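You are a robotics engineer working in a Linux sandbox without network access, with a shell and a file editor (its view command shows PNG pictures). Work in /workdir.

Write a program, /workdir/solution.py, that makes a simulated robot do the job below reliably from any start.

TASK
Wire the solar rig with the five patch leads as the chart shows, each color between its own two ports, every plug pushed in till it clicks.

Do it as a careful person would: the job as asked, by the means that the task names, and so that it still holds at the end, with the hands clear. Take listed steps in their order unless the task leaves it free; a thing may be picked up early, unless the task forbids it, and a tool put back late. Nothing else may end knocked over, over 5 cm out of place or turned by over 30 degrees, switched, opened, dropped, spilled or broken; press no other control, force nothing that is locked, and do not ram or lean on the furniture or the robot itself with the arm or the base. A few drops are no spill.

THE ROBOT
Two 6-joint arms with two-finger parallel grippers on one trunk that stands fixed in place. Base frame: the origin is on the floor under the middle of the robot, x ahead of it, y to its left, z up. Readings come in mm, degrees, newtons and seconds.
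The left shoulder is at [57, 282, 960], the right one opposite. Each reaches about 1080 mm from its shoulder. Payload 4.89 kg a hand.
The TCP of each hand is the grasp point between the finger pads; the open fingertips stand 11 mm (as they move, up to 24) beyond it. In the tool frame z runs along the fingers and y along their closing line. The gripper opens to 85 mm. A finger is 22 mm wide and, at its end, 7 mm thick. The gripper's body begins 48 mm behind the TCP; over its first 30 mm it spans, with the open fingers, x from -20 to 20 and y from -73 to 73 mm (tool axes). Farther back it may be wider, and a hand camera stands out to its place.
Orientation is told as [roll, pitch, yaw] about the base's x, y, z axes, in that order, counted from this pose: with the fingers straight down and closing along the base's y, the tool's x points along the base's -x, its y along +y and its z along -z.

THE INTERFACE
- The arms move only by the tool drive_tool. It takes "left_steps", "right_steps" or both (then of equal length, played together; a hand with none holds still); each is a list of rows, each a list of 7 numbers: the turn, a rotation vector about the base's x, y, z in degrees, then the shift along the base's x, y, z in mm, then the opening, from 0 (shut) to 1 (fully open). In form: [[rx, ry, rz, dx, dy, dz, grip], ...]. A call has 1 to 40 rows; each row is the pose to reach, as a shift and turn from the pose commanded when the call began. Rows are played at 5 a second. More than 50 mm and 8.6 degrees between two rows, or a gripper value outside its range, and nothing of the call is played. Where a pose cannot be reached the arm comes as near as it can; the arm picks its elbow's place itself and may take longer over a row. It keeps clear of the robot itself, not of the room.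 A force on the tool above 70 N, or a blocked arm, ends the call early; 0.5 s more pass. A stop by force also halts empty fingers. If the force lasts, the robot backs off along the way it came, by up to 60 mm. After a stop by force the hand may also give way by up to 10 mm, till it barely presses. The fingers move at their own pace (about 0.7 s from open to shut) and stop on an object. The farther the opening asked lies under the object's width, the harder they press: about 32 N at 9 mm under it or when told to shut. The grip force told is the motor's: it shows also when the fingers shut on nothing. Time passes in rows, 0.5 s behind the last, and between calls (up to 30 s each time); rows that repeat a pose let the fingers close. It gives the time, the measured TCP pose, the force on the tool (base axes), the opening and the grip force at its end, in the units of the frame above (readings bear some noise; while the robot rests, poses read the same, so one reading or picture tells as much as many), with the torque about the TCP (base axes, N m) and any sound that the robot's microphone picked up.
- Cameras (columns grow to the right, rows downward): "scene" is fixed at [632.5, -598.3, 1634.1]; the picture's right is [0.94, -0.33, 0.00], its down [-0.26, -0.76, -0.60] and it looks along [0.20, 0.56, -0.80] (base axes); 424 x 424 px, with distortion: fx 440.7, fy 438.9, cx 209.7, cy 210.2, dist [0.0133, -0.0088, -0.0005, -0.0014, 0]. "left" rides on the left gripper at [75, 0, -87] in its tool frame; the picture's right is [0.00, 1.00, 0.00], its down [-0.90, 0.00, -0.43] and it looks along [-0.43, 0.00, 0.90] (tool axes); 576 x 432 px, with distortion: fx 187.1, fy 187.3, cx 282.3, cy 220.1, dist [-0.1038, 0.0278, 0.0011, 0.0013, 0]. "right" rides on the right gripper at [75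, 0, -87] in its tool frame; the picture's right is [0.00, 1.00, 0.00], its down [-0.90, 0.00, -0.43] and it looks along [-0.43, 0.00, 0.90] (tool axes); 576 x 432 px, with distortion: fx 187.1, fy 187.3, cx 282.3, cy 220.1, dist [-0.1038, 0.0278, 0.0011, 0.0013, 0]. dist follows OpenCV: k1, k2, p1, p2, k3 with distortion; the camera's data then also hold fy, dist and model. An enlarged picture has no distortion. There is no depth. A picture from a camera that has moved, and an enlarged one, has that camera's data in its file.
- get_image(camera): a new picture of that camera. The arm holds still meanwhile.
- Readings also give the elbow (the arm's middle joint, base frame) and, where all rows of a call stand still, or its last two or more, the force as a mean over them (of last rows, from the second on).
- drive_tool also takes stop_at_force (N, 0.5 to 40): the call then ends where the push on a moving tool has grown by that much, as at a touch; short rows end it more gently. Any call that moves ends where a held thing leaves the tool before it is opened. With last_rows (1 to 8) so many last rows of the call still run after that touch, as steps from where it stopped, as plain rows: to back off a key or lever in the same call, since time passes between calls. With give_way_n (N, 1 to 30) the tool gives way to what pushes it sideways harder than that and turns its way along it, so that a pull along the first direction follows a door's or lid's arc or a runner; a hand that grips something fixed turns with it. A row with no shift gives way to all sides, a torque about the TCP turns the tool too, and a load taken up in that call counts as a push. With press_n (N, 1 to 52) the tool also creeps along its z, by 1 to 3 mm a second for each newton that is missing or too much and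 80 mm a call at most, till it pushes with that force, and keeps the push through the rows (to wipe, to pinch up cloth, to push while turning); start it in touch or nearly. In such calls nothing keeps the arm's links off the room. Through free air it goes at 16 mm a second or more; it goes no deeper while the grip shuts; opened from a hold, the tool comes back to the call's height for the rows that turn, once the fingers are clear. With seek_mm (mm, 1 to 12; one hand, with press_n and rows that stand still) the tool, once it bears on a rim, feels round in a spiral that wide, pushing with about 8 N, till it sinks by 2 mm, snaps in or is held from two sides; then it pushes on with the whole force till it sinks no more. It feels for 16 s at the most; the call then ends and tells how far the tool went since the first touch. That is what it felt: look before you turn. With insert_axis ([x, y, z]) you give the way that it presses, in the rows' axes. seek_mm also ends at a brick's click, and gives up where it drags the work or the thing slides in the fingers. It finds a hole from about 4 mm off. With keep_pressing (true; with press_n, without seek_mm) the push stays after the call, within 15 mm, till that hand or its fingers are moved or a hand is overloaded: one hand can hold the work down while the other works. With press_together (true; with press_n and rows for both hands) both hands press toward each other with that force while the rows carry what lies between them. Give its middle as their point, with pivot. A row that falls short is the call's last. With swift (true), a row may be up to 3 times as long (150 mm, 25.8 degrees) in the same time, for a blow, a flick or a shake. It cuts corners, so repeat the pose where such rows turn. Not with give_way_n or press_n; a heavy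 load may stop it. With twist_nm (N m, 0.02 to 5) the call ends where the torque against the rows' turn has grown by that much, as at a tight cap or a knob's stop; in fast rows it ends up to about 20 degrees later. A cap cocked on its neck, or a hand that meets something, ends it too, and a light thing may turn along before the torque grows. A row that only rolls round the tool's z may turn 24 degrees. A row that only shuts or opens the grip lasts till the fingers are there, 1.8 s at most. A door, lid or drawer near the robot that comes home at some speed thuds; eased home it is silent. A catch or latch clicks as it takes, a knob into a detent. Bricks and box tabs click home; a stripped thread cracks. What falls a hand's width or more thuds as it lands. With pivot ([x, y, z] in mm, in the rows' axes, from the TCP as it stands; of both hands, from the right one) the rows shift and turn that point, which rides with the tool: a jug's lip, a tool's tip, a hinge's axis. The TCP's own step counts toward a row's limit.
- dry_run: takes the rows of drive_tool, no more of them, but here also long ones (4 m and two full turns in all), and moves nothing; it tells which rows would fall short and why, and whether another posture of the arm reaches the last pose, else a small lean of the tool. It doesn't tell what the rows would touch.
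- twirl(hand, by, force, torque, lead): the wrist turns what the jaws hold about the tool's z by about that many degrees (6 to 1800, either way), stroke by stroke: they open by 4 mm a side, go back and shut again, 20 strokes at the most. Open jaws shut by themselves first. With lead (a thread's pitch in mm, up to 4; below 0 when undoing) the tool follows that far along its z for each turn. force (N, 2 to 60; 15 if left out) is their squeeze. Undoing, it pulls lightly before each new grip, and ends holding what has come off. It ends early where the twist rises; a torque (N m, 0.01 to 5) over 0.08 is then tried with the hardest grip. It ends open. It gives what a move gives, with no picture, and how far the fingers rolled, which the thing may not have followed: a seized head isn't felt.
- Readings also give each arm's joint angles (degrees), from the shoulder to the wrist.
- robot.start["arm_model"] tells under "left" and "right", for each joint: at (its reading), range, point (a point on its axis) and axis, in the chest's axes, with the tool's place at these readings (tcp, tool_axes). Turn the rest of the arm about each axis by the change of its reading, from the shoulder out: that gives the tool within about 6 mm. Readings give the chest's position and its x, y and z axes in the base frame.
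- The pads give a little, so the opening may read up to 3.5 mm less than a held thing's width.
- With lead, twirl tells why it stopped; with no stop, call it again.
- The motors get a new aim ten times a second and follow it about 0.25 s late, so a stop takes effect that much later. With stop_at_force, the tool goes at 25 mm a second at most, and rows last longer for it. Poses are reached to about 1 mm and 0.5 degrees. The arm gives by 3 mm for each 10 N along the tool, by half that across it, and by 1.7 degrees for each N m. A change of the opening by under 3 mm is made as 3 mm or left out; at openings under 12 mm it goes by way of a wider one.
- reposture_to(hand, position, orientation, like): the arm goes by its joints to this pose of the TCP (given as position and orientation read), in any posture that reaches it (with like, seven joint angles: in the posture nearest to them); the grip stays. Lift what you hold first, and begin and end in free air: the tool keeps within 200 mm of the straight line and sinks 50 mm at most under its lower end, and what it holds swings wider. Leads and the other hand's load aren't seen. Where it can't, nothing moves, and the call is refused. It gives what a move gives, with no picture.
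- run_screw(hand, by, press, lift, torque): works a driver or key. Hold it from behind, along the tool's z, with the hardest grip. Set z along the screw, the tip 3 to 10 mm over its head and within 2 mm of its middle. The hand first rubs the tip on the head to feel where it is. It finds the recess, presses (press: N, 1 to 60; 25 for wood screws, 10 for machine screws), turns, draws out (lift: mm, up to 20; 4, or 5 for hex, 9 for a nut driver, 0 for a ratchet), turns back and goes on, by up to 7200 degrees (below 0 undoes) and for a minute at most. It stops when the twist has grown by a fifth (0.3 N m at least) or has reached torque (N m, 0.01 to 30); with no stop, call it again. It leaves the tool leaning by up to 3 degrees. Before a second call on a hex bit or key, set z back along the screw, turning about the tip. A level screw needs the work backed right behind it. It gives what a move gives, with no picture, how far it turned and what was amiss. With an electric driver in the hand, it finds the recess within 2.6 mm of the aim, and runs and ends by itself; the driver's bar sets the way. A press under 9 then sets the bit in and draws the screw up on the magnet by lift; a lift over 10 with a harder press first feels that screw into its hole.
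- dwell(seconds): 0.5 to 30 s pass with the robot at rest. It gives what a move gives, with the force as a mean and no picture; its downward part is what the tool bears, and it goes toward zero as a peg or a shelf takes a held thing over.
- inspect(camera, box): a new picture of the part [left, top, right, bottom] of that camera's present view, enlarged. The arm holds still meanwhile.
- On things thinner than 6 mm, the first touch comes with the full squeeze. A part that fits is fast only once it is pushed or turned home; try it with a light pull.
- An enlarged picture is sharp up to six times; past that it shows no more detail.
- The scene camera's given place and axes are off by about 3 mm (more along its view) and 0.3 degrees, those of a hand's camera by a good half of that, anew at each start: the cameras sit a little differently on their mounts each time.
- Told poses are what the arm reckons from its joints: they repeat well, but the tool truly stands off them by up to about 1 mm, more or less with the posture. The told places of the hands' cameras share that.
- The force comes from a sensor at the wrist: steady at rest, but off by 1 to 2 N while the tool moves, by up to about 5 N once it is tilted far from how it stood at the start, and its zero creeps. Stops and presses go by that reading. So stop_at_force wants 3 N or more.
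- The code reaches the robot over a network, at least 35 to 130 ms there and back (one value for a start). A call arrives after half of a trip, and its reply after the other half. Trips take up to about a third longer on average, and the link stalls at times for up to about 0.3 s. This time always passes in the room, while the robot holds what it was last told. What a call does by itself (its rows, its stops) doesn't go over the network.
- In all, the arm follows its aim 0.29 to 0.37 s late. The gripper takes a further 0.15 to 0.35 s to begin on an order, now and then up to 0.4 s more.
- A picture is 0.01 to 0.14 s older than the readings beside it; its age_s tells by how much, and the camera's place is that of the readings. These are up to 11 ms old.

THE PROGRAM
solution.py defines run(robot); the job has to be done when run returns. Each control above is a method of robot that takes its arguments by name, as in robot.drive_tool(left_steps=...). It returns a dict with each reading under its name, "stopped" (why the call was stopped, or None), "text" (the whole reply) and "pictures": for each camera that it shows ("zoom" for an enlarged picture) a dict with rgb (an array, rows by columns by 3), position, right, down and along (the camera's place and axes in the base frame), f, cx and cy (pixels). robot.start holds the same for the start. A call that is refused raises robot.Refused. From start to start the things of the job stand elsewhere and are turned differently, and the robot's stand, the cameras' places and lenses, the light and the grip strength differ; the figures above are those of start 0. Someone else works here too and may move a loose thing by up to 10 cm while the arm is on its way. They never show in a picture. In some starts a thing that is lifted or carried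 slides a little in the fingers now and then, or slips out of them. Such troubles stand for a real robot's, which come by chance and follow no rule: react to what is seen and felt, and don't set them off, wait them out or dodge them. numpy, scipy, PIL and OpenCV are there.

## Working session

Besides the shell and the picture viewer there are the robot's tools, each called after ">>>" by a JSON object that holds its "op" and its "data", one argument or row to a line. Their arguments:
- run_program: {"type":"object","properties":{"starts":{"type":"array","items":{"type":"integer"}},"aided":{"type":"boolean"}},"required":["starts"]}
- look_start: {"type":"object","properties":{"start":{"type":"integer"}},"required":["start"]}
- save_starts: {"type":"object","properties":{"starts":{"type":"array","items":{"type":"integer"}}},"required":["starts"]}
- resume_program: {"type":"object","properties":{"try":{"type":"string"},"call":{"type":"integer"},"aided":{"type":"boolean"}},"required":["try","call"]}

Start 0 reads:
clock: 0.0
left_position: [645.3, 271.2, 1099.6]
left_orientation: [0.2, -0.2, -0.2]
left_wrist_force: [0.0, 0.0, 0.0]
left_wrist_torque: [0.0, 0.0, 0.0]
left_width: 85.1
left_gripper_force: 0.0
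left_joint angles: [1.5, 13.3, 0.0, 81.4, 94.9, 90.2, 1.4]
left_elbow: [156.8, 410.1, 1374.0]
right_position: [525.3, -193.2, 1077.5]
right_orientation: [-0.1, 0.0, 0.0]
right_wrist_force: [0.0, 0.0, 0.0]
right_wrist_torque: [0.0, 0.0, 0.0]
right_width: 85.1
right_gripper_force: 0.0
right_joint angles: [11.0, 1.8, 0.0, 97.7, 99.5, 90.1, 10.9]
right_elbow: [71.9, -411.0, 1384.8]
chest position: [0.0, 0.0, 959.9]
chest axes: [[1.0, -0.0002, 0.0], [0.0002, 1.0, 0.0], [0.0, 0.0, 1.0]]
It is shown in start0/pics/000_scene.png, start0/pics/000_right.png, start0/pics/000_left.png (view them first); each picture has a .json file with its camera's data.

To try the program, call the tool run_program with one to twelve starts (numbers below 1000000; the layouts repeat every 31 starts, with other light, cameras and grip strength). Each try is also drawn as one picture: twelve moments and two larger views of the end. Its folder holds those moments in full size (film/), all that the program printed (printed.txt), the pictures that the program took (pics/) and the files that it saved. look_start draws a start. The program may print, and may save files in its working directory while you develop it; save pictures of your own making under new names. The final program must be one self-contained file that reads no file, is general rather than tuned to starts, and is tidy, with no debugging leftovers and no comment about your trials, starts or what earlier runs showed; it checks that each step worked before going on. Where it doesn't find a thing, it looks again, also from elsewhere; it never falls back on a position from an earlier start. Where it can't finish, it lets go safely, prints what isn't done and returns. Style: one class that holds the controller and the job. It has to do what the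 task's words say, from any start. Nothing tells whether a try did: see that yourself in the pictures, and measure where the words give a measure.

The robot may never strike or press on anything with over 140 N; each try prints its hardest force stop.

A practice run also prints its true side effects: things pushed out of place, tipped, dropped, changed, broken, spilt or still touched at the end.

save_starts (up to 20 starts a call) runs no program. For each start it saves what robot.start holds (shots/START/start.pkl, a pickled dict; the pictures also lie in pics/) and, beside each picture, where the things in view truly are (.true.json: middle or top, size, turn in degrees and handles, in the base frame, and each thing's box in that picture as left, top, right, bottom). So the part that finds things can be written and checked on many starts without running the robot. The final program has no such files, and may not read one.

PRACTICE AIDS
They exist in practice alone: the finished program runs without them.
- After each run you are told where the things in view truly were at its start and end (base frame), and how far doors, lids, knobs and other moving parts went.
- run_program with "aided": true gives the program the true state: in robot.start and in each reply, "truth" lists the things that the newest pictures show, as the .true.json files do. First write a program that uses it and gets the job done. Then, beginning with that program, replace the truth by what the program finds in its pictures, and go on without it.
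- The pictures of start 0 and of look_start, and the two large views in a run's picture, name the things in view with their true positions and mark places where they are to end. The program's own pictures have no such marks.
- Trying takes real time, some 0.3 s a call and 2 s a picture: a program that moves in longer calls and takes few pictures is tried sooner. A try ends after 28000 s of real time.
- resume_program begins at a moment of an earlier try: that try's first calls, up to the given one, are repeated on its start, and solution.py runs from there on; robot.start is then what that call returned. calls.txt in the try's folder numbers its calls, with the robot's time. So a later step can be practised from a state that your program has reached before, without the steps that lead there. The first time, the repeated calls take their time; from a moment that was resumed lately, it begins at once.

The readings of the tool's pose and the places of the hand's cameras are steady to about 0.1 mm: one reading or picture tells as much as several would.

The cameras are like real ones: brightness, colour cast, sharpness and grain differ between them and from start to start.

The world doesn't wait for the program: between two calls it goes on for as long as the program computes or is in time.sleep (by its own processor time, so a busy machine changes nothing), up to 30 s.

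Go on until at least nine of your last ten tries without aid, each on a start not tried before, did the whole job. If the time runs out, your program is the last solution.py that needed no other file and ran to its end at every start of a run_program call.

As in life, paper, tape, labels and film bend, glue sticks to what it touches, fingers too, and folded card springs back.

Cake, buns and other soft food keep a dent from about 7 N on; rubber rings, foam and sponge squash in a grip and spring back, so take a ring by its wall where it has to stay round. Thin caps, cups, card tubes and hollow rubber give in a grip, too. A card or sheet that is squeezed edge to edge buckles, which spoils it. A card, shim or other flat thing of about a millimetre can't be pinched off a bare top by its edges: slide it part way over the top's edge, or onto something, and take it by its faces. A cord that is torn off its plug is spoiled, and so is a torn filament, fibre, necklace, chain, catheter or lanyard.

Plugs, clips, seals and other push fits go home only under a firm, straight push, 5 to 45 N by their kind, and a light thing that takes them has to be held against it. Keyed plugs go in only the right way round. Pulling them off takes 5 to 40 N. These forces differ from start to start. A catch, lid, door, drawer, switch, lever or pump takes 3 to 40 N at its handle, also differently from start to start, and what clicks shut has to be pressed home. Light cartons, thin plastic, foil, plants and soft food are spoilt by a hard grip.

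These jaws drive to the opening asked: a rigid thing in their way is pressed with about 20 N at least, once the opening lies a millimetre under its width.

```bash
cd /workdir && ls -laR . | head -50 && cat start0/pics/*.json && nproc && free -g && python3 -c "import cv2, scipy, numpy; print(cv2.__version__, scipy.__version__, numpy.__version__)"
```

```text
.:
total 16
drwxr-xr-x  4 agent agent 4096 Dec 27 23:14 .
drwxr-xr-x 22 root  root  4096 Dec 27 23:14 ..
drwxr-xr-x  2 agent agent 4096 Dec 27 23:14 pics
drwxr-xr-x  3 agent agent 4096 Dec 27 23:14 start0

./pics:
total 8
drwxr-xr-x 2 agent agent 4096 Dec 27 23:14 .
drwxr-xr-x 4 agent agent 4096 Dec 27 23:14 ..

./start0:
total 12
drwxr-xr-x 3 agent agent 4096 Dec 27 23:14 .
drwxr-xr-x 4 agent agent 4096 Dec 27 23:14 ..
drwxr-xr-x 2 agent agent 4096 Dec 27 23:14 pics

./start0/pics:
total 1072
drwxr-xr-x 2 agent agent   4096 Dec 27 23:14 .
drwxr-xr-x 3 agent agent   4096 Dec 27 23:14 ..
-rw-r--r-- 1 agent agent    271 Jan  1  1970 000_left.json
-rw-r--r-- 1 agent agent 401164 Jan  1  1970 000_left.png
-rw-r--r-- 1 agent agent    274 Jan  1  1970 000_right.json
-rw-r--r-- 1 agent agent 339093 Jan  1  1970 000_right.png
-rw-r--r-- 1 agent agent    276 Jan  1  1970 000_scene.json
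-rw-r--r-- 1 agent agent 332301 Jan  1  1970 000_scene.png
{"position": [569.7, 271.4, 1187.4], "right": [0.0028, 1.0, 0.0033], "down": [0.9012, -0.0039, 0.4334], "along": [0.4334, 0.0017, -0.9012], "f": 187.1, "cx": 282.3, "cy": 220.1, "fy": 187.3, "dist": [-0.1038, 0.0278, 0.0011, 0.0013, 0], "model": "radial", "age_s": 0.044}{"position": [451.0, -194.4, 1165.7], "right": [-0.0004, 1.0, -0.0008], "down": [0.9027, 0.0008, 0.4303], "along": [0.4303, -0.0006, -0.9027], "f": 187.1, "cx": 282.3, "cy": 220.1, "fy": 187.3, "dist": [-0.1038, 0.0278, 0.0011, 0.0013, 0], "model": "radial", "age_s": 0.017}{"position": [632.5, -598.3, 1634.1], "right": [0.9439, -0.3303, 0.0], "down": [-0.2649, -0.757, -0.5973], "along": [0.1973, 0.5637, -0.8021], "f": 440.7, "cx": 209.7, "cy": 210.2, "fy": 438.9, "dist": [0.0133, -0.0088, -0.0005, -0.0014, 0], "model": "radial", "age_s": 0.018}2
               total        used        free      shared  buff/cache   available
Mem:               3           0           3           0           0           3
Swap:              0           0           0
4.12.0 1.16.1 2.3.5
```

View /workdir/start0/pics/000_scene.png

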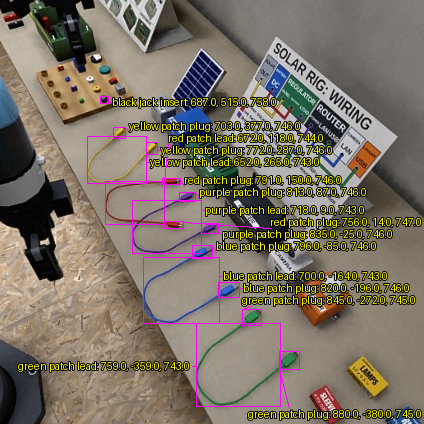

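View /workdir/start0/pics/000_right.png

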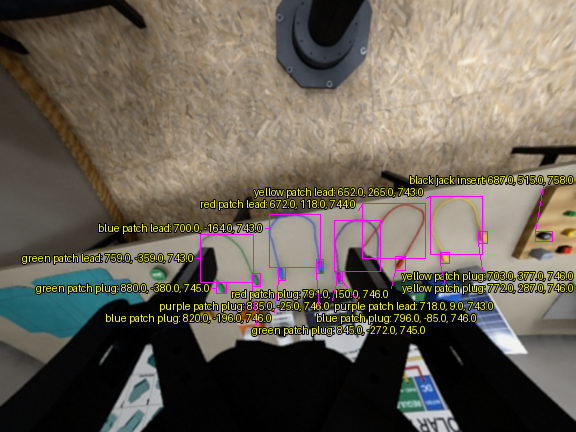

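View /workdir/start0/pics/000_left.png

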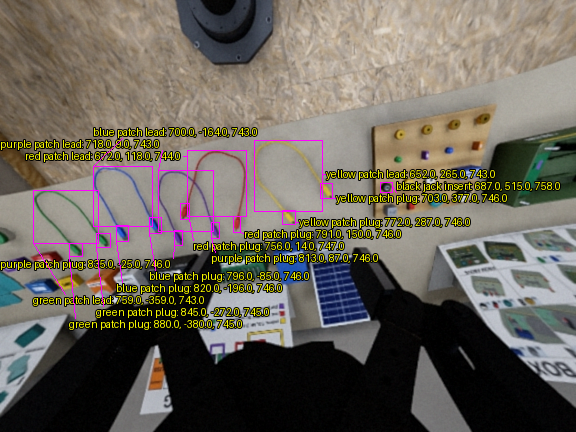

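>>> {"op": "save_starts", "data": {
  "starts": [0,1,2,3,4,5,6,7,8,9,10,11,12,13,14,15,16,17,18,19]
}}

```text
shots/0: start.pkl, pics/000_scene.true.json, pics/000_right.true.json, pics/000_left.true.json
shots/1: start.pkl, pics/000_scene.true.json, pics/000_right.true.json, pics/000_left.true.json
shots/2: start.pkl, pics/000_scene.true.json, pics/000_right.true.json, pics/000_left.true.json
shots/3: start.pkl, pics/000_scene.true.json, pics/000_right.true.json, pics/000_left.true.json
shots/4: start.pkl, pics/000_scene.true.json, pics/000_right.true.json, pics/000_left.true.json
shots/5: start.pkl, pics/000_scene.true.json, pics/000_right.true.json, pics/000_left.true.json
shots/6: start.pkl, pics/000_scene.true.json, pics/000_right.true.json, pics/000_left.true.json
shots/7: start.pkl, pics/000_scene.true.json, pics/000_right.true.json, pics/000_left.true.json
shots/8: start.pkl, pics/000_scene.true.json, pics/000_right.true.json, pics/000_left.true.json
shots/9: start.pkl, pics/000_scene.true.json, pics/000_right.true.json, pics/000_left.true.json
shots/10: start.pkl, pics/000_scene.true.json, pics/000_right.true.json, pics/000_left.true.json
shots/11: start.pkl, pics/000_scene.true.json, pics/000_right.true.json, pics/000_left.true.json
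shots/12: start.pkl, pics/000_scene.true.json, pics/000_right.true.json, pics/000_left.true.json
shots/13: start.pkl, pics/000_scene.true.json, pics/000_right.true.json, pics/000_left.true.json
shots/14: start.pkl, pics/000_scene.true.json, pics/000_right.true.json, pics/000_left.true.json
shots/15: start.pkl, pics/000_scene.true.json, pics/000_right.true.json, pics/000_left.true.json
shots/16: start.pkl, pics/000_scene.true.json, pics/000_right.true.json, pics/000_left.true.json
shots/17: start.pkl, pics/000_scene.true.json, pics/000_right.true.json, pics/000_left.true.json
shots/18: start.pkl, pics/000_scene.true.json, pics/000_right.true.json, pics/000_left.true.json
shots/19: start.pkl, pics/000_scene.true.json, pics/000_right.true.json, pics/000_left.true.json
```

>>> {"op": "save_starts", "data": {
  "starts": [20,21,22,23,24,25,26,27,28,29,30]
}}

```text
shots/20: start.pkl, pics/000_scene.true.json, pics/000_right.true.json, pics/000_left.true.json
shots/21: start.pkl, pics/000_scene.true.json, pics/000_right.true.json, pics/000_left.true.json
shots/22: start.pkl, pics/000_scene.true.json, pics/000_right.true.json, pics/000_left.true.json
shots/23: start.pkl, pics/000_scene.true.json, pics/000_right.true.json, pics/000_left.true.json
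shots/24: start.pkl, pics/000_scene.true.json, pics/000_right.true.json, pics/000_left.true.json
shots/25: start.pkl, pics/000_scene.true.json, pics/000_right.true.json, pics/000_left.true.json
shots/26: start.pkl, pics/000_scene.true.json, pics/000_right.true.json, pics/000_left.true.json
shots/27: start.pkl, pics/000_scene.true.json, pics/000_right.true.json, pics/000_left.true.json
shots/28: start.pkl, pics/000_scene.true.json, pics/000_right.true.json, pics/000_left.true.json
shots/29: start.pkl, pics/000_scene.true.json, pics/000_right.true.json, pics/000_left.true.json
shots/30: start.pkl, pics/000_scene.true.json, pics/000_right.true.json, pics/000_left.true.json
```

```bash
cd /workdir && ls -R shots/0 && cat shots/0/pics/000_scene.true.json && python3 -c "
import pickle
d=pickle.load(open('shots/0/start.pkl','rb'))
for k,v in d.items():
    if k=='pictures':
        for c,p in v.items(): print(c,{kk:(vv if kk!='rgb' else vv.shape) for kk,vv in p.items()})
    else: print(k, v)
"
```

```text
shots/0:
pics
start.pkl

shots/0/pics:
000_left.json
000_left.png
000_left.true.json
000_right.json
000_right.png
000_right.true.json
000_scene.json
000_scene.png
000_scene.true.json
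{"time_s": 0.0, "things": [{"name": "yellow patch lead", "centre": [652.0, 265.0, 743.0], "corners": [[589.0, 259.0, 742.0], [630.0, 206.0, 742.0], [755.0, 273.0, 746.0], [685.0, 363.0, 746.0]], "top_z": 747.0, "box": [87, 136, 146, 183]}, {"name": "yellow patch plug", "centre": [703.0, 377.0, 746.0], "size": [13.0, 13.0, 48.0], "yaw": -52.0, "tilt": 90, "foot_top_z": [740.0, 753.0], "box": [113, 127, 125, 138]}, {"name": "yellow patch plug", "centre": [772.0, 287.0, 746.0], "size": [13.0, 13.0, 48.0], "yaw": -52.0, "tilt": 90, "foot_top_z": [740.0, 753.0], "box": [146, 142, 157, 154]}, {"name": "red patch lead", "centre": [672.0, 118.0, 744.0], "corners": [[635.0, 174.0, 742.0], [615.0, 95.0, 743.0], [737.0, 24.0, 747.0], [770.0, 156.0, 746.0]], "top_z": 748.0, "box": [105, 181, 164, 224]}, {"name": "red patch plug", "centre": [791.0, 150.0, 746.0], "size": [13.0, 13.0, 48.0], "yaw": -105.0, "tilt": 90, "foot_top_z": [740.0, 753.0], "box": [162, 178, 180, 184]}, {"name": "red patch plug", "centre": [756.0, 14.0, 747.0], "size": [13.0, 13.0, 48.0], "yaw": -118.0, "tilt": 89, "foot_top_z": [740.0, 754.0], "box": [164, 221, 183, 228]}, {"name": "purple patch lead", "centre": [718.0, 9.0, 743.0], "corners": [[659.0, 31.0, 742.0], [672.0, -34.0, 742.0], [814.0, -29.0, 746.0], [791.0, 82.0, 746.0]], "top_z": 747.0, "box": [132, 200, 201, 253]}, {"name": "purple patch plug", "centre": [813.0, 87.0, 746.0], "size": [13.0, 13.0, 48.0], "yaw": -79.0, "tilt": 90, "foot_top_z": [740.0, 753.0], "box": [179, 192, 195, 201]}, {"name": "purple patch plug", "centre": [835.0, -25.0, 746.0], "size": [13.0, 13.0, 48.0], "yaw": -78.0, "tilt": 90, "foot_top_z": [740.0, 753.0], "box": [201, 223, 218, 233]}, {"name": "blue patch lead", "centre": [700.0, -164.0, 743.0], "corners": [[650.0, -126.0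, 742.0], [658.0, -212.0, 742.0], [797.0, -201.0, 746.0], [773.0, -90.0, 746.0]], "top_z": 747.0, "box": [143, 257, 219, 323]}, {"name": "blue patch plug", "centre": [796.0, -85.0, 746.0], "size": [15.0, 13.0, 51.0], "yaw": -78.0, "tilt": 90, "foot_top_z": [740.0, 753.0], "box": [192, 245, 212, 258]}, {"name": "blue patch plug", "centre": [820.0, -196.0, 746.0], "size": [15.0, 13.0, 51.0], "yaw": -78.0, "tilt": 90, "foot_top_z": [740.0, 753.0], "box": [218, 282, 239, 297]}, {"name": "green patch lead", "centre": [759.0, -359.0, 743.0], "corners": [[698.0, -343.0, 742.0], [717.0, -410.0, 742.0], [859.0, -387.0, 745.0], [824.0, -278.0, 745.0]], "top_z": 746.0, "box": [196, 323, 280, 406]}, {"name": "green patch plug", "centre": [845.0, -272.0, 745.0], "size": [17.0, 11.0, 47.0], "yaw": -72.0, "tilt": 90, "foot_top_z": [740.0, 751.0], "box": [242, 309, 261, 325]}, {"name": "green patch plug", "centre": [880.0, -380.0, 745.0], "size": [17.0, 11.0, 47.0], "yaw": -72.0, "tilt": 90, "foot_top_z": [740.0, 751.0], "box": [279, 351, 299, 369]}, {"name": "black jack insert", "centre": [687.0, 515.0, 758.0], "size": [22.0, 22.0, 24.0], "yaw": -78.0, "tilt": 0, "foot_top_z": [746.0, 770.0], "box": [100, 96, 108, 103]}]}stopped None
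text clock: 0.0
left_position: [645.3, 271.2, 1099.6]
left_orientation: [0.2, -0.2, -0.2]
left_wrist_force: [0.0, 0.0, 0.0]
left_wrist_torque: [0.0, 0.0, 0.0]
left_width: 85.1
left_gripper_force: 0.0
left_joint angles: [1.5, 13.3, 0.0, 81.4, 94.9, 90.2, 1.4]
left_elbow: [156.8, 410.1, 1374.0]
right_position: [525.3, -193.2, 1077.5]
right_orientation: [-0.1, 0.0, 0.0]
right_wrist_force: [0.0, 0.0, 0.0]
right_wrist_torque: [0.0, 0.0, 0.0]
right_width: 85.1
right_gripper_force: 0.0
right_joint angles: [11.0, 1.8, 0.0, 97.7, 99.5, 90.1, 10.9]
right_elbow: [71.9, -411.0, 1384.8]
chest position: [0.0, 0.0, 959.9]
chest axes: [[1.0, -0.0002, 0.0], [0.0002, 1.0, 0.0], [0.0, 0.0, 1.0]]
clock 0.0
left_position [645.3, 271.2, 1099.6]
left_orientation [0.2, -0.2, -0.2]
left_wrist_force [0.0, 0.0, 0.0]
left_wrist_torque [0.0, 0.0, 0.0]
left_width 85.1
left_gripper_force 0.0
left_joint angles [1.5, 13.3, 0.0, 81.4, 94.9, 90.2, 1.4]
left_elbow [156.8, 410.1, 1374.0]
right_position [525.3, -193.2, 1077.5]
right_orientation [-0.1, 0.0, 0.0]
right_wrist_force [0.0, 0.0, 0.0]
right_wrist_torque [0.0, 0.0, 0.0]
right_width 85.1
right_gripper_force 0.0
right_joint angles [11.0, 1.8, 0.0, 97.7, 99.5, 90.1, 10.9]
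right_elbow [71.9, -411.0, 1384.8]
chest position [0.0, 0.0, 959.9]
chest axes [[1.0, -0.0002, 0.0], [0.0002, 1.0, 0.0], [0.0, 0.0, 1.0]]
scene {'position': array([ 632.5, -598.3, 1634.1]), 'right': array([ 0.9439, -0.3303,  0.    ]), 'down': array([-0.2649, -0.757 , -0.5973]), 'along': array([ 0.1973,  0.5637, -0.8021]), 'f': 440.7, 'cx': 209.7, 'cy': 210.2, 'fy': 438.9, 'dist': array([ 0.0133, -0.0088, -0.0005, -0.0014,  0.    ]), 'model': 'radial', 'age_s': 0.018, 'rgb': (424, 424, 3)}
right {'position': array([ 451. , -194.4, 1165.7]), 'right': array([-4.e-04,  1.e+00, -8.e-04]), 'down': array([9.027e-01, 8.000e-04, 4.303e-01]), 'along': array([ 4.303e-01, -6.000e-04, -9.027e-01]), 'f': 187.1, 'cx': 282.3, 'cy': 220.1, 'fy': 187.3, 'dist': array([-0.1038,  0.0278,  0.0011,  0.0013,  0.    ]), 'model': 'radial', 'age_s': 0.017, 'rgb': (432, 576, 3)}
left {'position': array([ 569.7,  271.4, 1187.4]), 'right': array([0.0028, 1.    , 0.0033]), 'down': array([ 0.9012, -0.0039,  0.4334]), 'along': array([ 0.4334,  0.0017, -0.9012]), 'f': 187.1, 'cx': 282.3, 'cy': 220.1, 'fy': 187.3, 'dist': array([-0.1038,  0.0278,  0.0011,  0.0013,  0.    ]), 'model': 'radial', 'age_s': 0.044, 'rgb': (432, 576, 3)}
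arm_model {'left': {'at': [1.52, 13.27, 0.0, 81.45, 94.87, 90.17, 1.37], 'range': [[-170.0, 170.0], [-95.0, 112.0], [0.0, 0.0], [2.0, 164.0], [-66.0, 273.0], [-170.0, 170.0], [-175.0, 175.0]], 'point': [[60.0, 420.0, 0.0], [56.4, 282.0, 0.0], [56.4, 282.0, 0.0], [157.3, 410.4, 413.7], [547.9, 400.1, 381.4], [544.5, 273.1, 381.4], [644.8, 270.8, 281.7]], 'axis': [[0.0, 0.0, -1.0], [0.0264, 0.9997, 0.0], [0.0, 0.0, 0.0], [0.0264, 0.9997, 0.0], [-0.0264, -0.9997, 0.0], [0.9996, -0.0264, 0.0027], [-0.0028, -0.0029, 1.0]], 'slides': [False, False, False, False, False, False, False], 'tcp': [645.2, 271.2, 139.7], 'tool_axes': [[-1.0, 0.0025, -0.0028], [0.0025, 1.0, 0.0029], [0.0028, 0.0029, -1.0]]}, 'right': {'at': [10.99, 1.85, 0.0, 97.72, 99.52, 90.05, 10.95], 'range': [[-170.0, 170.0], [-95.0, 112.0], [0.0, 0.0], [2.0, 164.0], [-66.0, 273.0], [-170.0, 170.0], [-175.0, 175.0]], 'point': [[60.0, -420.0, 0.0], [33.7, -284.5, 0.0], [33.7, -284.5, 0.0], [72.1, -410.5, 424.8], [451.6, -336.8, 359.6], [427.4, -212.1, 359.6], [525.5, -193.2, 259.5]], 'axis': [[0.0, 0.0, 1.0], [-0.1907, 0.9817, 0.0], [0.0, 0.0, 0.0], [-0.1907, 0.9817, 0.0], [0.1907, -0.9817, 0.0], [-0.9817, -0.1907, 0.0008], [-0.0006, -0.001, -1.0]], 'slides': [False, False, False, False, False, False, False], 'tcp': [525.4, -193.3, 117.5], 'tool_axes': [[-1.0, -0.0008, 0.0006], [-0.0008, 1.0, -0.001], [-0.0006, -0.001, -1.0]]}}
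```

```bash
cd /workdir && mkdir -p v && cat > mont.py <<'EOF'
import sys, pickle, numpy as np, cv2
def load(s):
    return pickle.load(open(f'shots/{s}/start.pkl','rb'))
if __name__=='__main__':
    for k in range(0,31,6):
        ims=[]
        for s in range(k,k+6):
            if s>30: ims.append(np.zeros((636,636,3),np.uint8)); continue
            d=load(s)
            pics=d['pictures'] if 'pictures' in d else d
            im=cv2.resize(pics['scene']['rgb'],None,fx=1.5,fy=1.5,interpolation=cv2.INTER_CUBIC)
            cv2.putText(im,str(s),(5,25),0,1,(255,255,0),2)
            ims.append(im)
        m=np.vstack([np.hstack(ims[:3]),np.hstack(ims[3:])])
        cv2.imwrite(f'v/m{k}.png',m[...,::-1])
EOF
python3 mont.py; ls v
```

```text
m0.png
m12.png
m18.png
m24.png
m30.png
m6.png
```

View /workdir/v/m0.png

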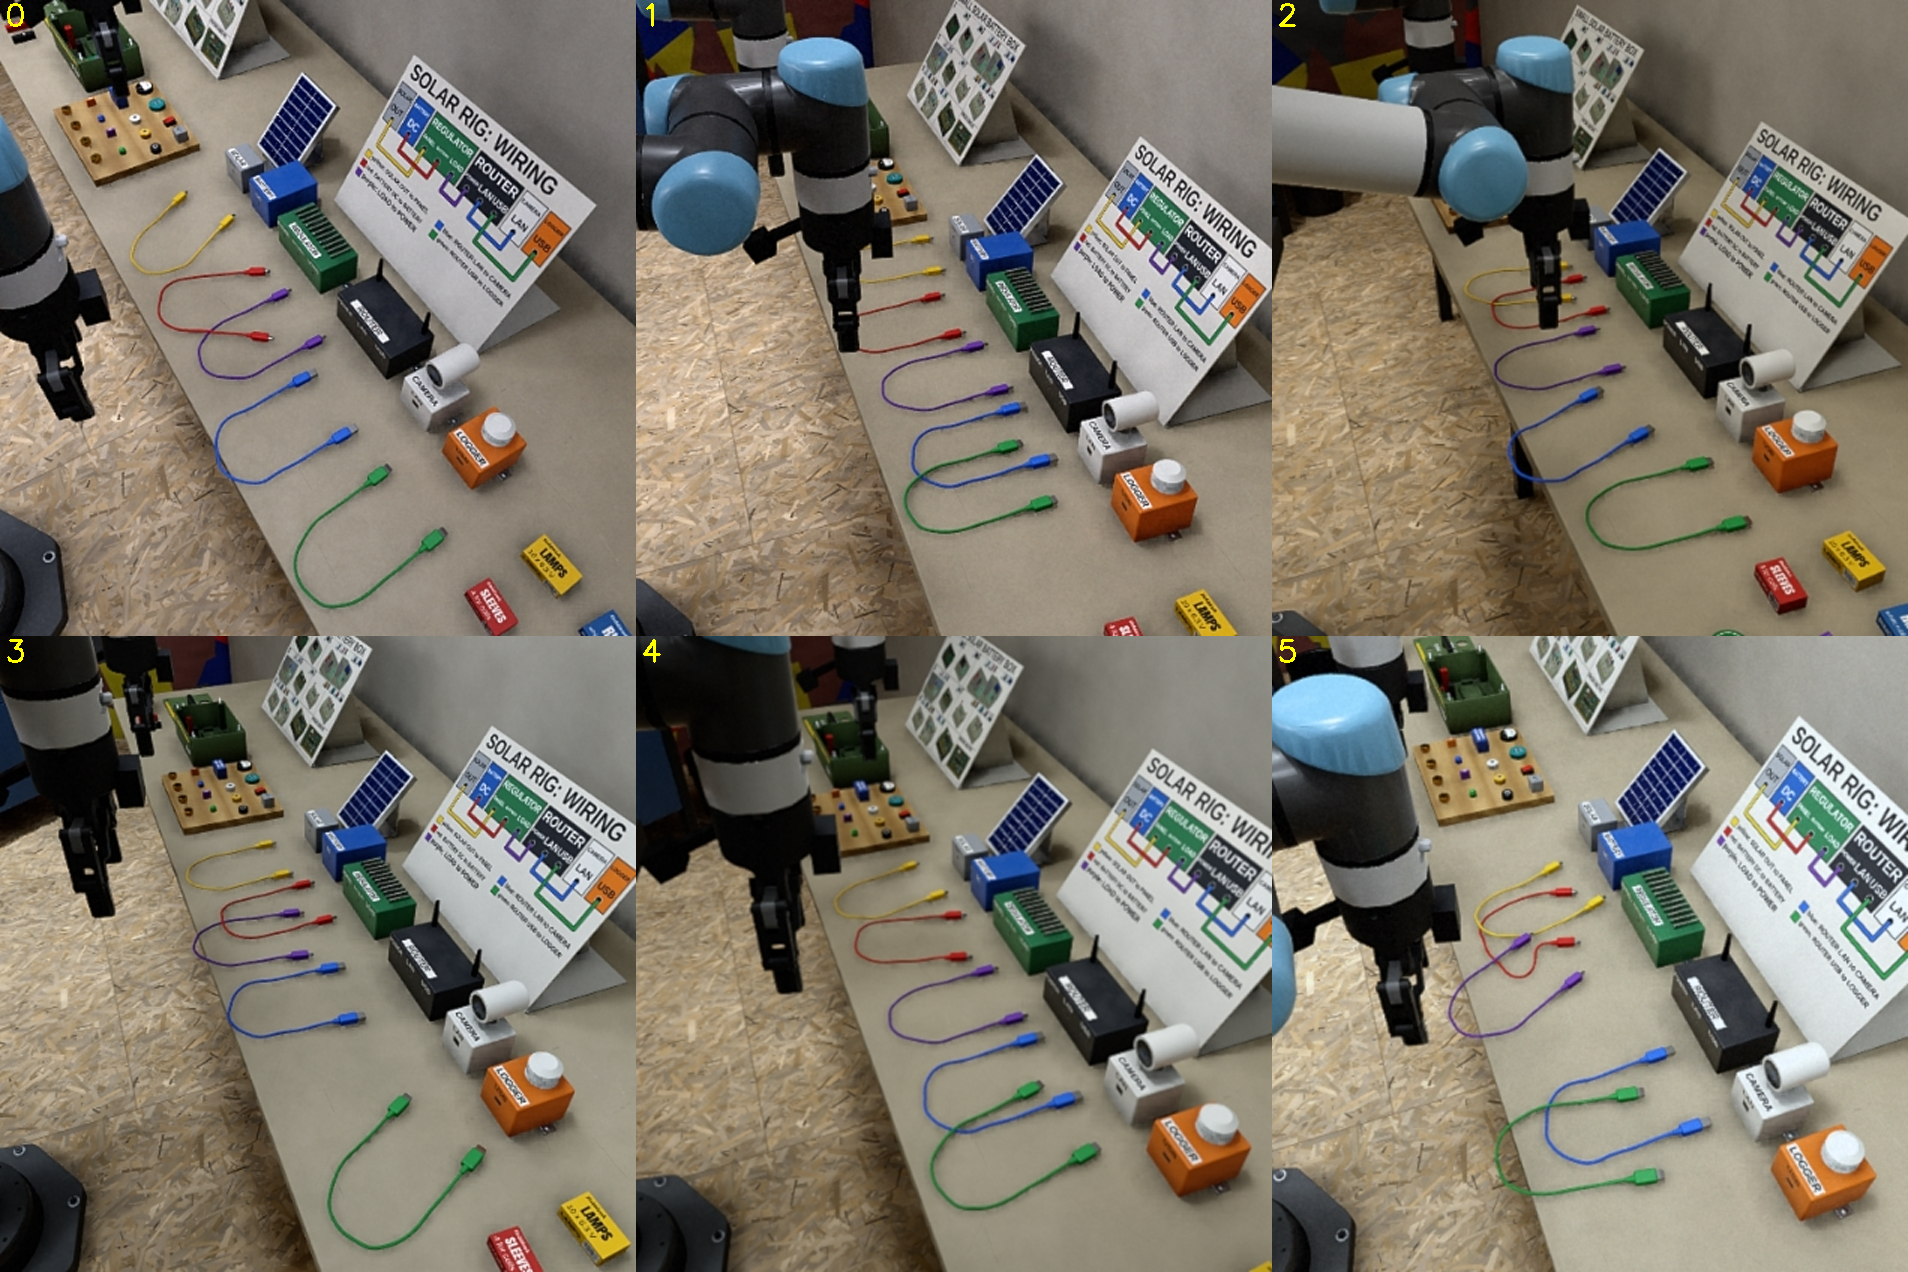

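View /workdir/v/m6.png

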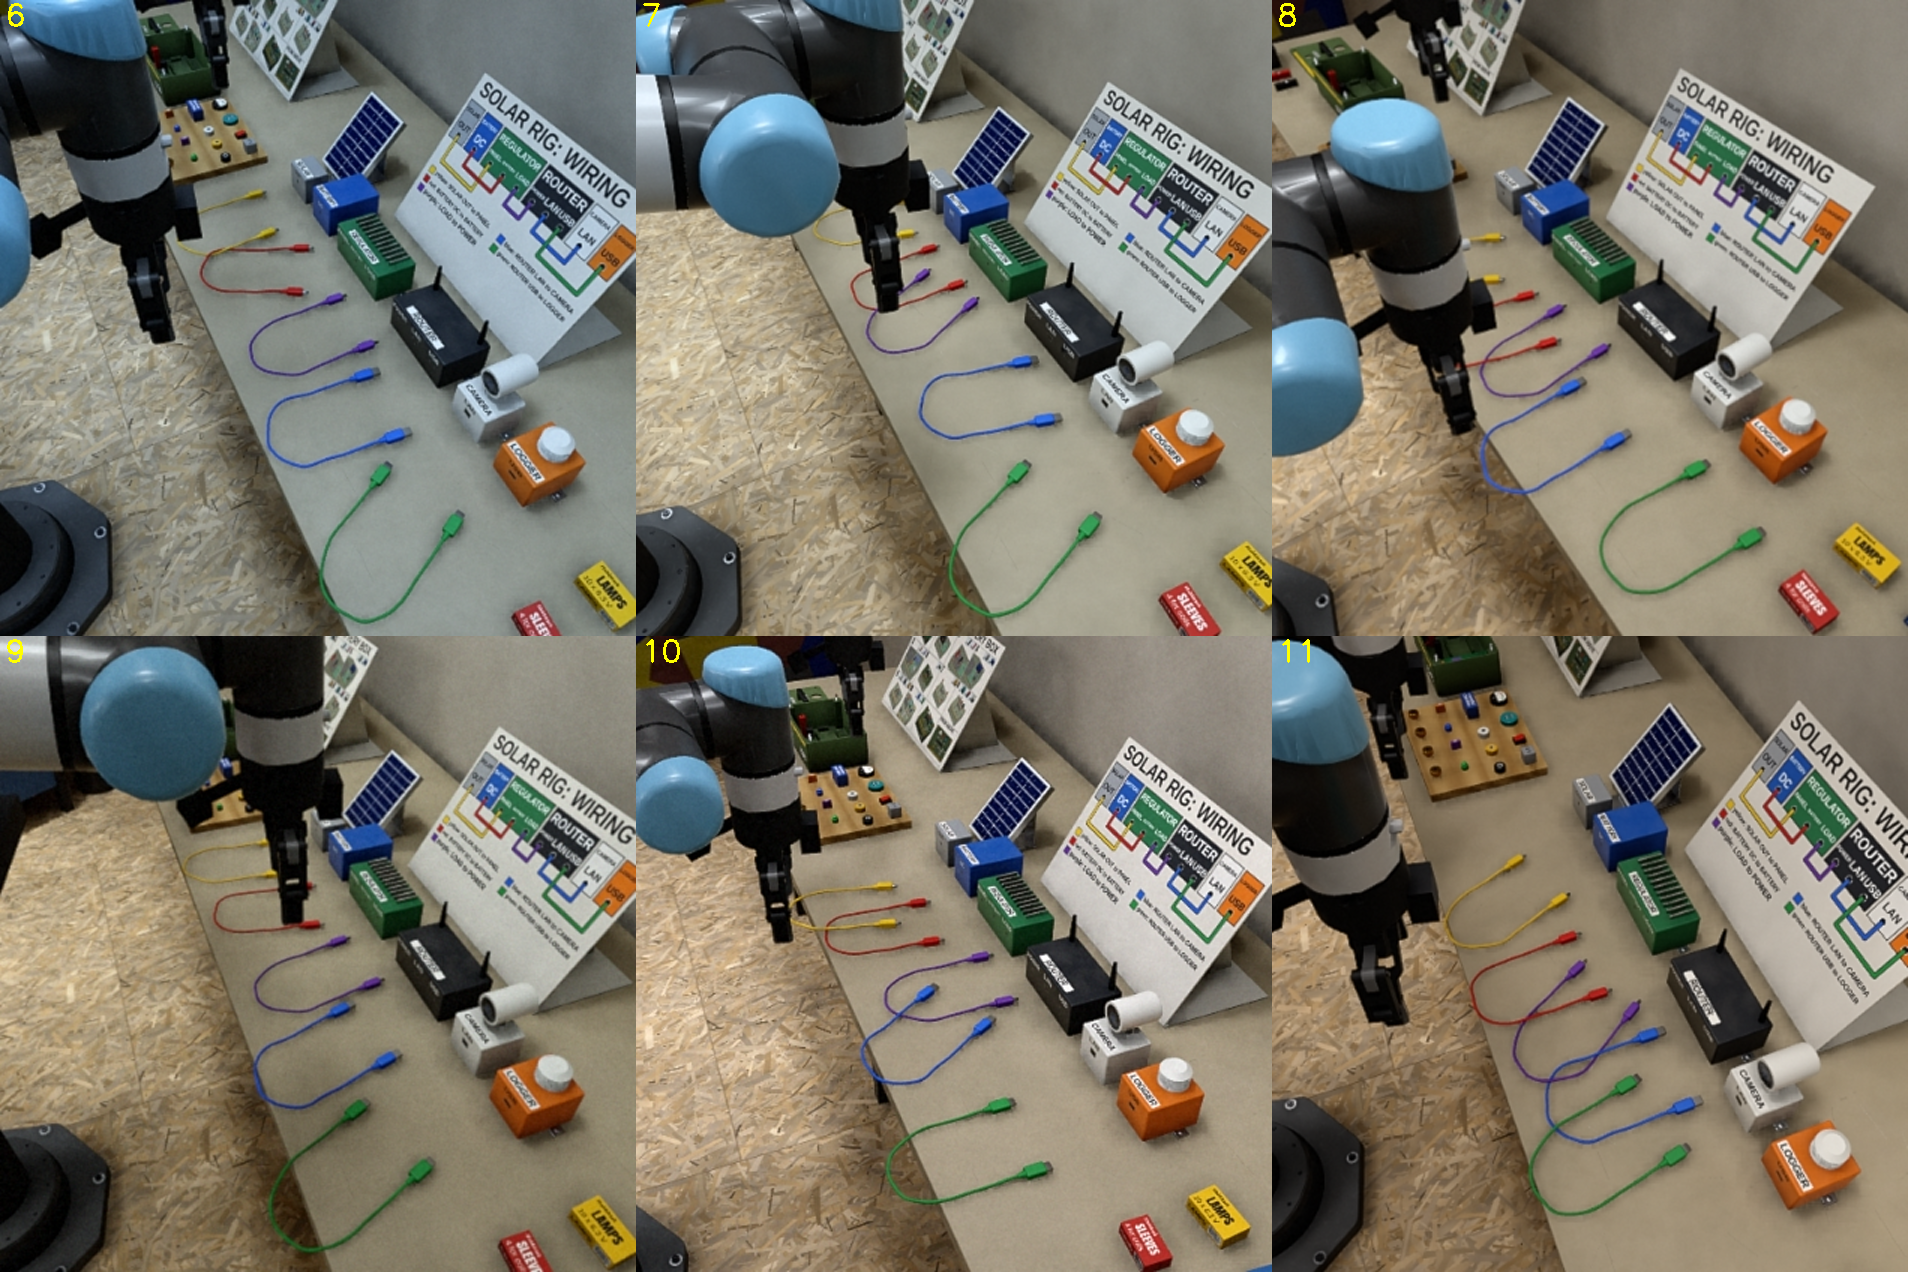

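```bash
cd /workdir && cat > t1.py <<'EOF'
import json, numpy as np, pickle
for s in range(31):
    things={}
    for c in ['scene','left','right']:
        t=json.load(open(f'shots/{s}/pics/000_{c}.true.json'))['things']
        for x in t: things[(x['name'],tuple(x['centre']))]=x
    d=pickle.load(open(f'shots/{s}/start.pkl','rb'))
    pl=[x for x in things.values() if 'patch plug' in x['name']]
    print(s, d['chest position'], d['left_position'], d['right_position'], d['scene']['position'] if 'scene' in d else d['pictures']['scene']['position'])
    print('   ', ' '.join(f"{x['name'][0]}({x['centre'][0]:.0f},{x['centre'][1]:.0f},{x['centre'][2]:.0f};{x['yaw']:.0f},{x['tilt']})" for x in pl))
    print('   ', set(x['name'] for x in things.values() if 'patch' not in x['name']))
EOF
python3 t1.py
```

```text
0 [0.0, 0.0, 959.9] [645.3, 271.2, 1099.6] [525.3, -193.2, 1077.5] [ 632.5 -598.3 1634.1]
    y(703,377,746;-52,90) y(772,287,746;-52,90) r(791,150,746;-105,90) r(756,14,747;-118,89) p(813,87,746;-79,90) p(835,-25,746;-78,90) b(796,-85,746;-78,90) b(820,-196,746;-78,90) g(845,-272,745;-72,90) g(880,-380,745;-72,90)
    {'black jack insert'}
1 [-0.1, -0.1, 959.8] [522.7, 203.5, 1061.4] [618.1, -254.9, 1090.3] [  641.7 -1007.7  1661.6]
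    y(757,431,746;-84,90) y(768,317,746;-84,90) r(757,235,746;-78,90) r(780,124,746;-78,90) p(812,87,746;-78,90) p(835,-25,746;-78,90) b(846,-70,746;-78,90) b(869,-181,746;-78,90) g(827,-147,745;-76,90) g(854,-257,745;-76,90)
    {'brass panel nut'}
2 [-0.0, 0.0, 959.8] [489.9, 365.4, 1026.3] [598.9, -171.9, 1022.8] [  510.8 -1022.4  1566.8]
    y(689,366,746;-95,90) y(679,252,746;-95,90) r(710,314,746;-78,90) r(733,202,746;-78,90) p(704,145,746;-79,90) p(726,33,746;-79,90) b(679,-25,746;-61,90) b(735,-125,746;-61,90) g(801,-195,745;-82,90) g(817,-308,745;-82,90)
    {'brass panel nut'}
3 [0.1, 0.1, 960.0] [544.1, 244.2, 1054.2] [527.9, -188.1, 1091.8] [ 656.2 -732.4 1460.9]
    y(724,395,746;-79,90) y(745,282,746;-79,90) r(780,243,746;-78,90) r(803,132,746;-78,90) p(748,160,746;-90,90) p(747,46,746;-90,90) b(792,7,746;-85,90) b(801,-107,746;-85,90) g(835,-268,745;-52,90) g(906,-358,745;-52,90)
    {'brass panel nut'}
4 [-0.0, 0.2, 959.9] [626.6, 296.1, 1036.5] [533.5, -264.0, 1083.8] [ 607.6 -734.3 1458.3]
    y(688,378,746;-69,90) y(729,272,746;-69,90) r(750,206,746;-95,90) r(741,92,746;-95,90) p(777,51,746;-78,90) p(800,-60,746;-78,90) b(811,-105,746;-78,90) b(834,-217,746;-78,90) g(791,-194,745;-67,90) g(835,-299,745;-67,90)
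    {'black jack insert'}
5 [0.2, 0.1, 960.0] [514.6, 220.7, 1048.2] [542.3, -142.1, 1039.1] [ 645.5 -571.7 1550.4]
    y(713,351,746;-58,90) y(774,255,746;-58,90) r(726,287,746;-95,90) r(715,174,746;-95,90) p(648,187,747;-53,89) p(716,95,746;-53,90) b(812,-53,746;-77,90) b(833,-165,746;-80,90) g(760,-107,746;-88,90) g(761,-221,745;-90,90)
    {'brass panel nut'}
6 [-0.0, 0.0, 960.1] [636.8, 214.0, 1103.6] [522.7, -202.6, 1083.8] [ 574.9 -648.7 1548.2]
    y(694,365,746;-81,90) y(697,244,747;-71,87) r(750,190,746;-101,90) r(714,84,746;-108,90) p(777,51,746;-78,90) p(800,-60,746;-78,90) b(782,-115,746;-84,90) b(795,-228,746;-84,90) g(755,-282,745;-52,90) g(826,-371,745;-52,90)
    {'black jack insert'}
7 [-0.1, 0.1, 959.9] [524.4, 197.6, 1060.5] [600.7, -200.9, 1061.7] [ 545.5 -702.8 1498.1]
    y(720,379,746;-93,90) y(714,265,746;-93,90) r(745,208,746;-78,90) r(768,96,746;-78,90) p(716,137,746;-55,90) p(779,42,746;-55,90) b(822,-106,746;-93,90) b(816,-219,746;-93,90) g(749,-291,745;-57,90) g(811,-387,745;-57,90)
    {'brass panel nut'}
8 [-0.0, -0.1, 960.0] [676.6, 303.8, 1046.3] [549.9, -267.7, 1014.2] [ 515.  -706.7 1554.4]
    y(730,264,746;-108,90) y(694,156,746;-108,90) r(736,95,746;-92,90) r(734,-20,746;-90,90) p(769,43,746;-73,90) p(803,-66,746;-73,90) b(736,-116,746;-78,90) b(759,-228,746;-78,90) g(840,-310,745;-82,90) g(855,-423,745;-82,90)
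    {'black jack insert'}
9 [0.2, -0.1, 959.9] [505.5, 242.2, 1087.3] [656.8, -229.0, 1074.0] [ 607.5 -744.7 1458.5]
    y(681,364,746;-91,90) y(680,250,746;-91,90) r(734,201,746;-92,90) r(731,88,746;-92,90) p(769,37,746;-73,90) p(803,-72,746;-73,90) b(744,-119,746;-66,90) b(791,-223,746;-66,90) g(731,-297,745;-58,90) g(792,-393,745;-58,90)
    {'brass panel nut'}
10 [-0.1, -0.1, 960.0] [664.9, 347.6, 1054.1] [535.7, -164.7, 1050.9] [  587.7 -1001.2  1647.5]
    y(696,303,746;-94,90) y(688,189,746;-94,90) r(749,241,746;-87,90) r(754,127,746;-87,90) p(828,72,746;-83,90) p(842,-41,746;-83,90) b(726,-2,747;-50,88) b(800,-89,746;-50,90) g(790,-245,745;-79,90) g(811,-357,745;-79,90)
    {'black jack insert'}
11 [0.0, 0.1, 960.0] [521.6, 205.8, 1041.7] [527.8, -188.4, 1104.6] [ 638.3 -555.  1628.9]
    y(656,257,746;-57,90) y(717,161,746;-57,90) r(719,84,746;-75,90) r(748,-26,746;-78,90) p(724,23,746;-51,90) p(792,-62,746;-46,90) b(809,-105,747;-78,88) b(834,-217,746;-78,90) g(761,-175,745;-66,90) g(804,-281,745;-66,90)
    {'brass panel nut'}
12 [-0.2, -0.1, 960.2] [526.1, 343.0, 1098.9] [612.1, -191.3, 1107.5] [ 577.5 -925.7 1672.9]
    y(681,437,746;-73,90) y(715,328,746;-73,90) r(739,281,746;-72,90) r(773,172,746;-72,90) p(742,125,746;-63,90) p(795,24,746;-63,90) b(811,-43,746;-78,90) b(836,-154,746;-77,90) g(757,-124,746;-70,90) g(795,-232,745;-70,90)
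    {'brass panel nut'}
13 [-0.1, 0.0, 960.1] [658.7, 262.1, 1066.3] [533.8, -263.4, 1027.2] [ 481.7 -797.3 1377.8]
    y(665,337,746;-105,90) y(635,227,746;-105,90) r(701,186,746;-65,90) r(749,82,746;-65,90) p(790,12,746;-73,90) p(823,-97,746;-73,90) b(714,-42,746;-59,90) b(772,-140,746;-59,90) g(779,-307,745;-60,90) g(837,-405,745;-60,90)
    {'black jack insert'}
14 [-0.1, -0.3, 960.2] [674.0, 229.5, 1014.1] [508.2, -235.9, 1097.0] [  470.7 -1116.3  1537.6]
    y(753,343,746;-87,90) y(759,230,746;-87,90) r(743,158,746;-74,90) r(774,48,746;-74,90) p(808,-3,746;-73,90) p(842,-111,746;-72,90) b(719,-77,747;-68,88) b(764,-181,746;-69,90) g(772,-341,745;-44,90) g(854,-420,745;-44,90)
    {'black jack insert'}
15 [0.0, -0.1, 960.1] [644.1, 334.9, 1019.3] [604.8, -249.3, 1098.0] [ 602.3 -527.1 1665.2]
    y(792,467,746;-101,90) y(770,355,746;-101,90) r(780,248,746;-88,90) r(784,134,746;-88,90) p(812,87,746;-78,90) p(835,-25,746;-78,90) b(810,-82,746;-72,90) b(844,-191,746;-72,90) g(854,-251,745;-71,90) g(892,-358,745;-71,90)
    {'black jack insert'}
16 [-0.1, -0.1, 959.9] [532.3, 175.0, 1081.4] [575.5, -256.6, 1072.4] [ 563.  -721.7 1473.4]
    y(690,278,746;-53,90) y(768,184,746;-61,90) r(719,203,746;-84,90) r(683,57,746;-97,90) p(757,59,746;-79,90) p(775,-54,746;-81,90) b(811,-105,746;-78,90) b(816,-221,746;-80,90) g(865,-272,745;-114,90) g(818,-375,745;-115,90)
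    {'brass panel nut'}
17 [-0.0, 0.1, 959.9] [650.9, 402.9, 1040.2] [641.6, -217.7, 1075.8] [ 733.  -703.3 1421.5]
    y(672,420,746;-90,90) y(673,306,746;-90,90) r(733,274,746;-80,90) r(753,162,746;-80,90) p(777,122,746;-78,90) p(800,10,746;-78,90) b(744,41,747;-61,90) b(800,-61,746;-61,90) g(769,-205,745;-86,90) g(776,-319,745;-86,90)
    {'black jack insert'}
18 [0.3, -0.0, 960.2] [517.4, 215.6, 1096.2] [538.0, -155.7, 1101.6] [ 433.8 -686.6 1414.9]
    y(713,429,746;-107,90) y(680,320,746;-107,90) r(737,290,746;-70,90) r(775,183,746;-70,90) p(716,201,746;-80,90) p(735,88,746;-80,90) b(813,-44,746;-76,90) b(840,-154,746;-76,90) g(789,-224,745;-71,90) g(827,-332,745;-71,90)
    set()
19 [-0.0, -0.0, 959.9] [525.9, 193.6, 1096.6] [653.0, -281.3, 1058.0] [ 716.6 -608.4 1578.8]
    y(756,414,746;-83,90) y(769,301,746;-83,90) r(796,236,746;-101,90) r(775,124,746;-101,90) p(812,87,746;-78,90) p(835,-25,746;-78,90) b(765,29,746;-83,90) b(779,-85,746;-83,90) g(842,-235,745;-99,90) g(824,-347,745;-99,90)
    {'sleeve pack'}
20 [-0.0, -0.1, 960.1] [620.1, 357.5, 1052.6] [661.0, -232.5, 1051.2] [ 655.  -497.6 1681.4]
    y(751,490,746;-94,90) y(743,376,746;-94,90) r(756,300,746;-105,90) r(726,190,746;-105,90) p(726,107,746;-77,90) p(752,-4,746;-77,90) b(811,-34,746;-78,90) b(834,-146,746;-78,90) g(844,-217,745;-76,90) g(872,-328,745;-76,90)
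    {'black jack insert'}
21 [0.0, 0.0, 960.1] [664.2, 284.1, 1070.8] [523.3, -198.5, 1014.2] [ 544.6 -845.7 1802.3]
    y(719,284,746;-73,90) y(753,175,746;-77,90) r(780,243,746;-78,90) r(803,132,746;-79,90) p(752,85,746;-65,90) p(799,-19,746;-65,90) b(750,13,746;-63,90) b(803,-88,746;-63,90) g(805,-240,745;-54,90) g(872,-331,745;-54,90)
    {'black jack insert'}
22 [-0.1, 0.0, 959.9] [656.5, 469.8, 1073.2] [554.2, -85.5, 1106.2] [ 702.  -591.2 1477.1]
    y(736,417,746;-104,90) y(708,307,746;-104,90) r(722,239,746;-70,90) r(761,132,746;-70,90) p(704,158,746;-44,90) p(785,78,746;-44,90) b(754,23,746;-111,90) b(714,-84,746;-111,90) g(754,-149,745;-112,90) g(711,-254,745;-112,90)
    {'black jack insert'}
23 [-0.1, -0.1, 960.0] [531.9, 173.9, 1110.1] [570.7, -305.4, 1008.2] [ 468.  -751.3 1952.9]
    y(696,346,746;-105,90) y(667,236,746;-105,90) r(738,219,746;-90,90) r(738,105,746;-90,90) p(767,50,746;-94,90) p(759,-64,746;-94,90) b(702,-122,746;-55,90) b(755,-219,747;-53,89) g(805,-304,745;-102,90) g(779,-414,745;-104,90)
    {'grease'}
24 [-0.0, 0.1, 959.9] [518.6, 317.4, 1046.5] [546.1, -130.6, 1102.9] [ 606.7 -573.8 1596.2]
    y(647,471,746;-60,90) y(704,372,746;-60,90) r(664,214,746;-72,90) r(700,106,746;-72,90) p(734,162,746;-89,90) p(735,48,746;-89,90) b(675,-32,746;-55,90) b(741,-125,746;-55,90) g(807,-193,745;-74,90) g(839,-303,745;-74,90)
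    {'brass panel nut'}
25 [-0.0, 0.0, 959.9] [565.4, 287.8, 1031.6] [589.5, -205.1, 1037.0] [ 552.2 -764.9 1887.8]
    y(684,302,746;-81,90) y(701,189,746;-81,90) r(753,147,746;-50,90) r(826,60,746;-50,90) p(805,89,746;-73,90) p(838,-20,746;-73,90) b(759,9,746;-69,90) b(798,-97,746;-70,90) g(762,-250,745;-63,90) g(813,-352,745;-63,90)
    {'brass panel nut'}
26 [-0.1, -0.1, 959.9] [671.7, 400.8, 1091.0] [543.1, -138.8, 1030.1] [ 295.1 -951.7 1571.2]
    y(640,450,746;-50,90) y(713,362,746;-51,90) r(708,315,747;-79,89) r(733,202,746;-78,90) p(742,157,747;-80,89) p(764,46,746;-80,90) b(774,99,746;-111,90) b(724,-9,747;-113,88) g(770,-188,745;-70,90) g(809,-295,745;-70,90)
    {'cut-off relay'}
27 [0.0, 0.1, 960.1] [525.6, 194.2, 1081.1] [595.0, -203.2, 1097.7] [ 665.1 -552.7 1685.1]
    y(695,259,746;-79,90) y(717,147,746;-79,90) r(747,227,746;-83,90) r(760,114,746;-83,90) p(777,51,746;-78,90) p(800,-60,746;-78,90) b(771,-116,746;-99,90) b(754,-229,746;-99,90) g(777,-300,745;-65,90) g(826,-403,745;-65,90)
    {'brass panel nut'}
28 [-0.1, 0.0, 959.9] [515.0, 221.2, 1035.5] [618.4, -287.3, 1101.0] [ 673.  -635.  1602.3]
    y(723,395,746;-83,90) y(735,282,747;-80,89) r(783,244,746;-107,90) r(750,135,746;-107,90) p(785,79,746;-65,90) p(837,-22,746;-63,90) b(809,-83,747;-103,89) b(796,-196,746;-98,90) g(852,-285,745;-51,90) g(923,-374,745;-51,90)
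    {'brass panel nut'}
29 [-0.0, -0.1, 960.0] [500.4, 252.2, 1054.1] [528.6, -186.4, 1050.9] [ 439.2 -725.5 1423.2]
    y(740,290,746;-76,90) y(768,180,746;-76,90) r(751,229,746;-67,90) r(796,125,746;-67,90) p(812,87,746;-78,90) p(835,-25,746;-78,90) b(846,-70,746;-78,90) b(869,-181,746;-78,90) g(861,-268,745;-84,90) g(873,-381,745;-84,90)
    {'brass panel nut'}
30 [0.1, 0.0, 960.1] [524.0, 200.3, 1107.7] [617.9, -224.9, 1071.2] [ 677.2 -819.5 1384.2]
    y(709,345,746;-109,90) y(671,237,746;-109,90) r(737,221,746;-72,90) r(773,113,746;-72,90) p(740,35,746;-73,90) p(773,-74,746;-73,90) b(714,-137,746;-43,90) b(792,-220,747;-42,89) g(837,-286,745;-97,90) g(823,-399,745;-97,90)
    {'brass panel nut'}
```

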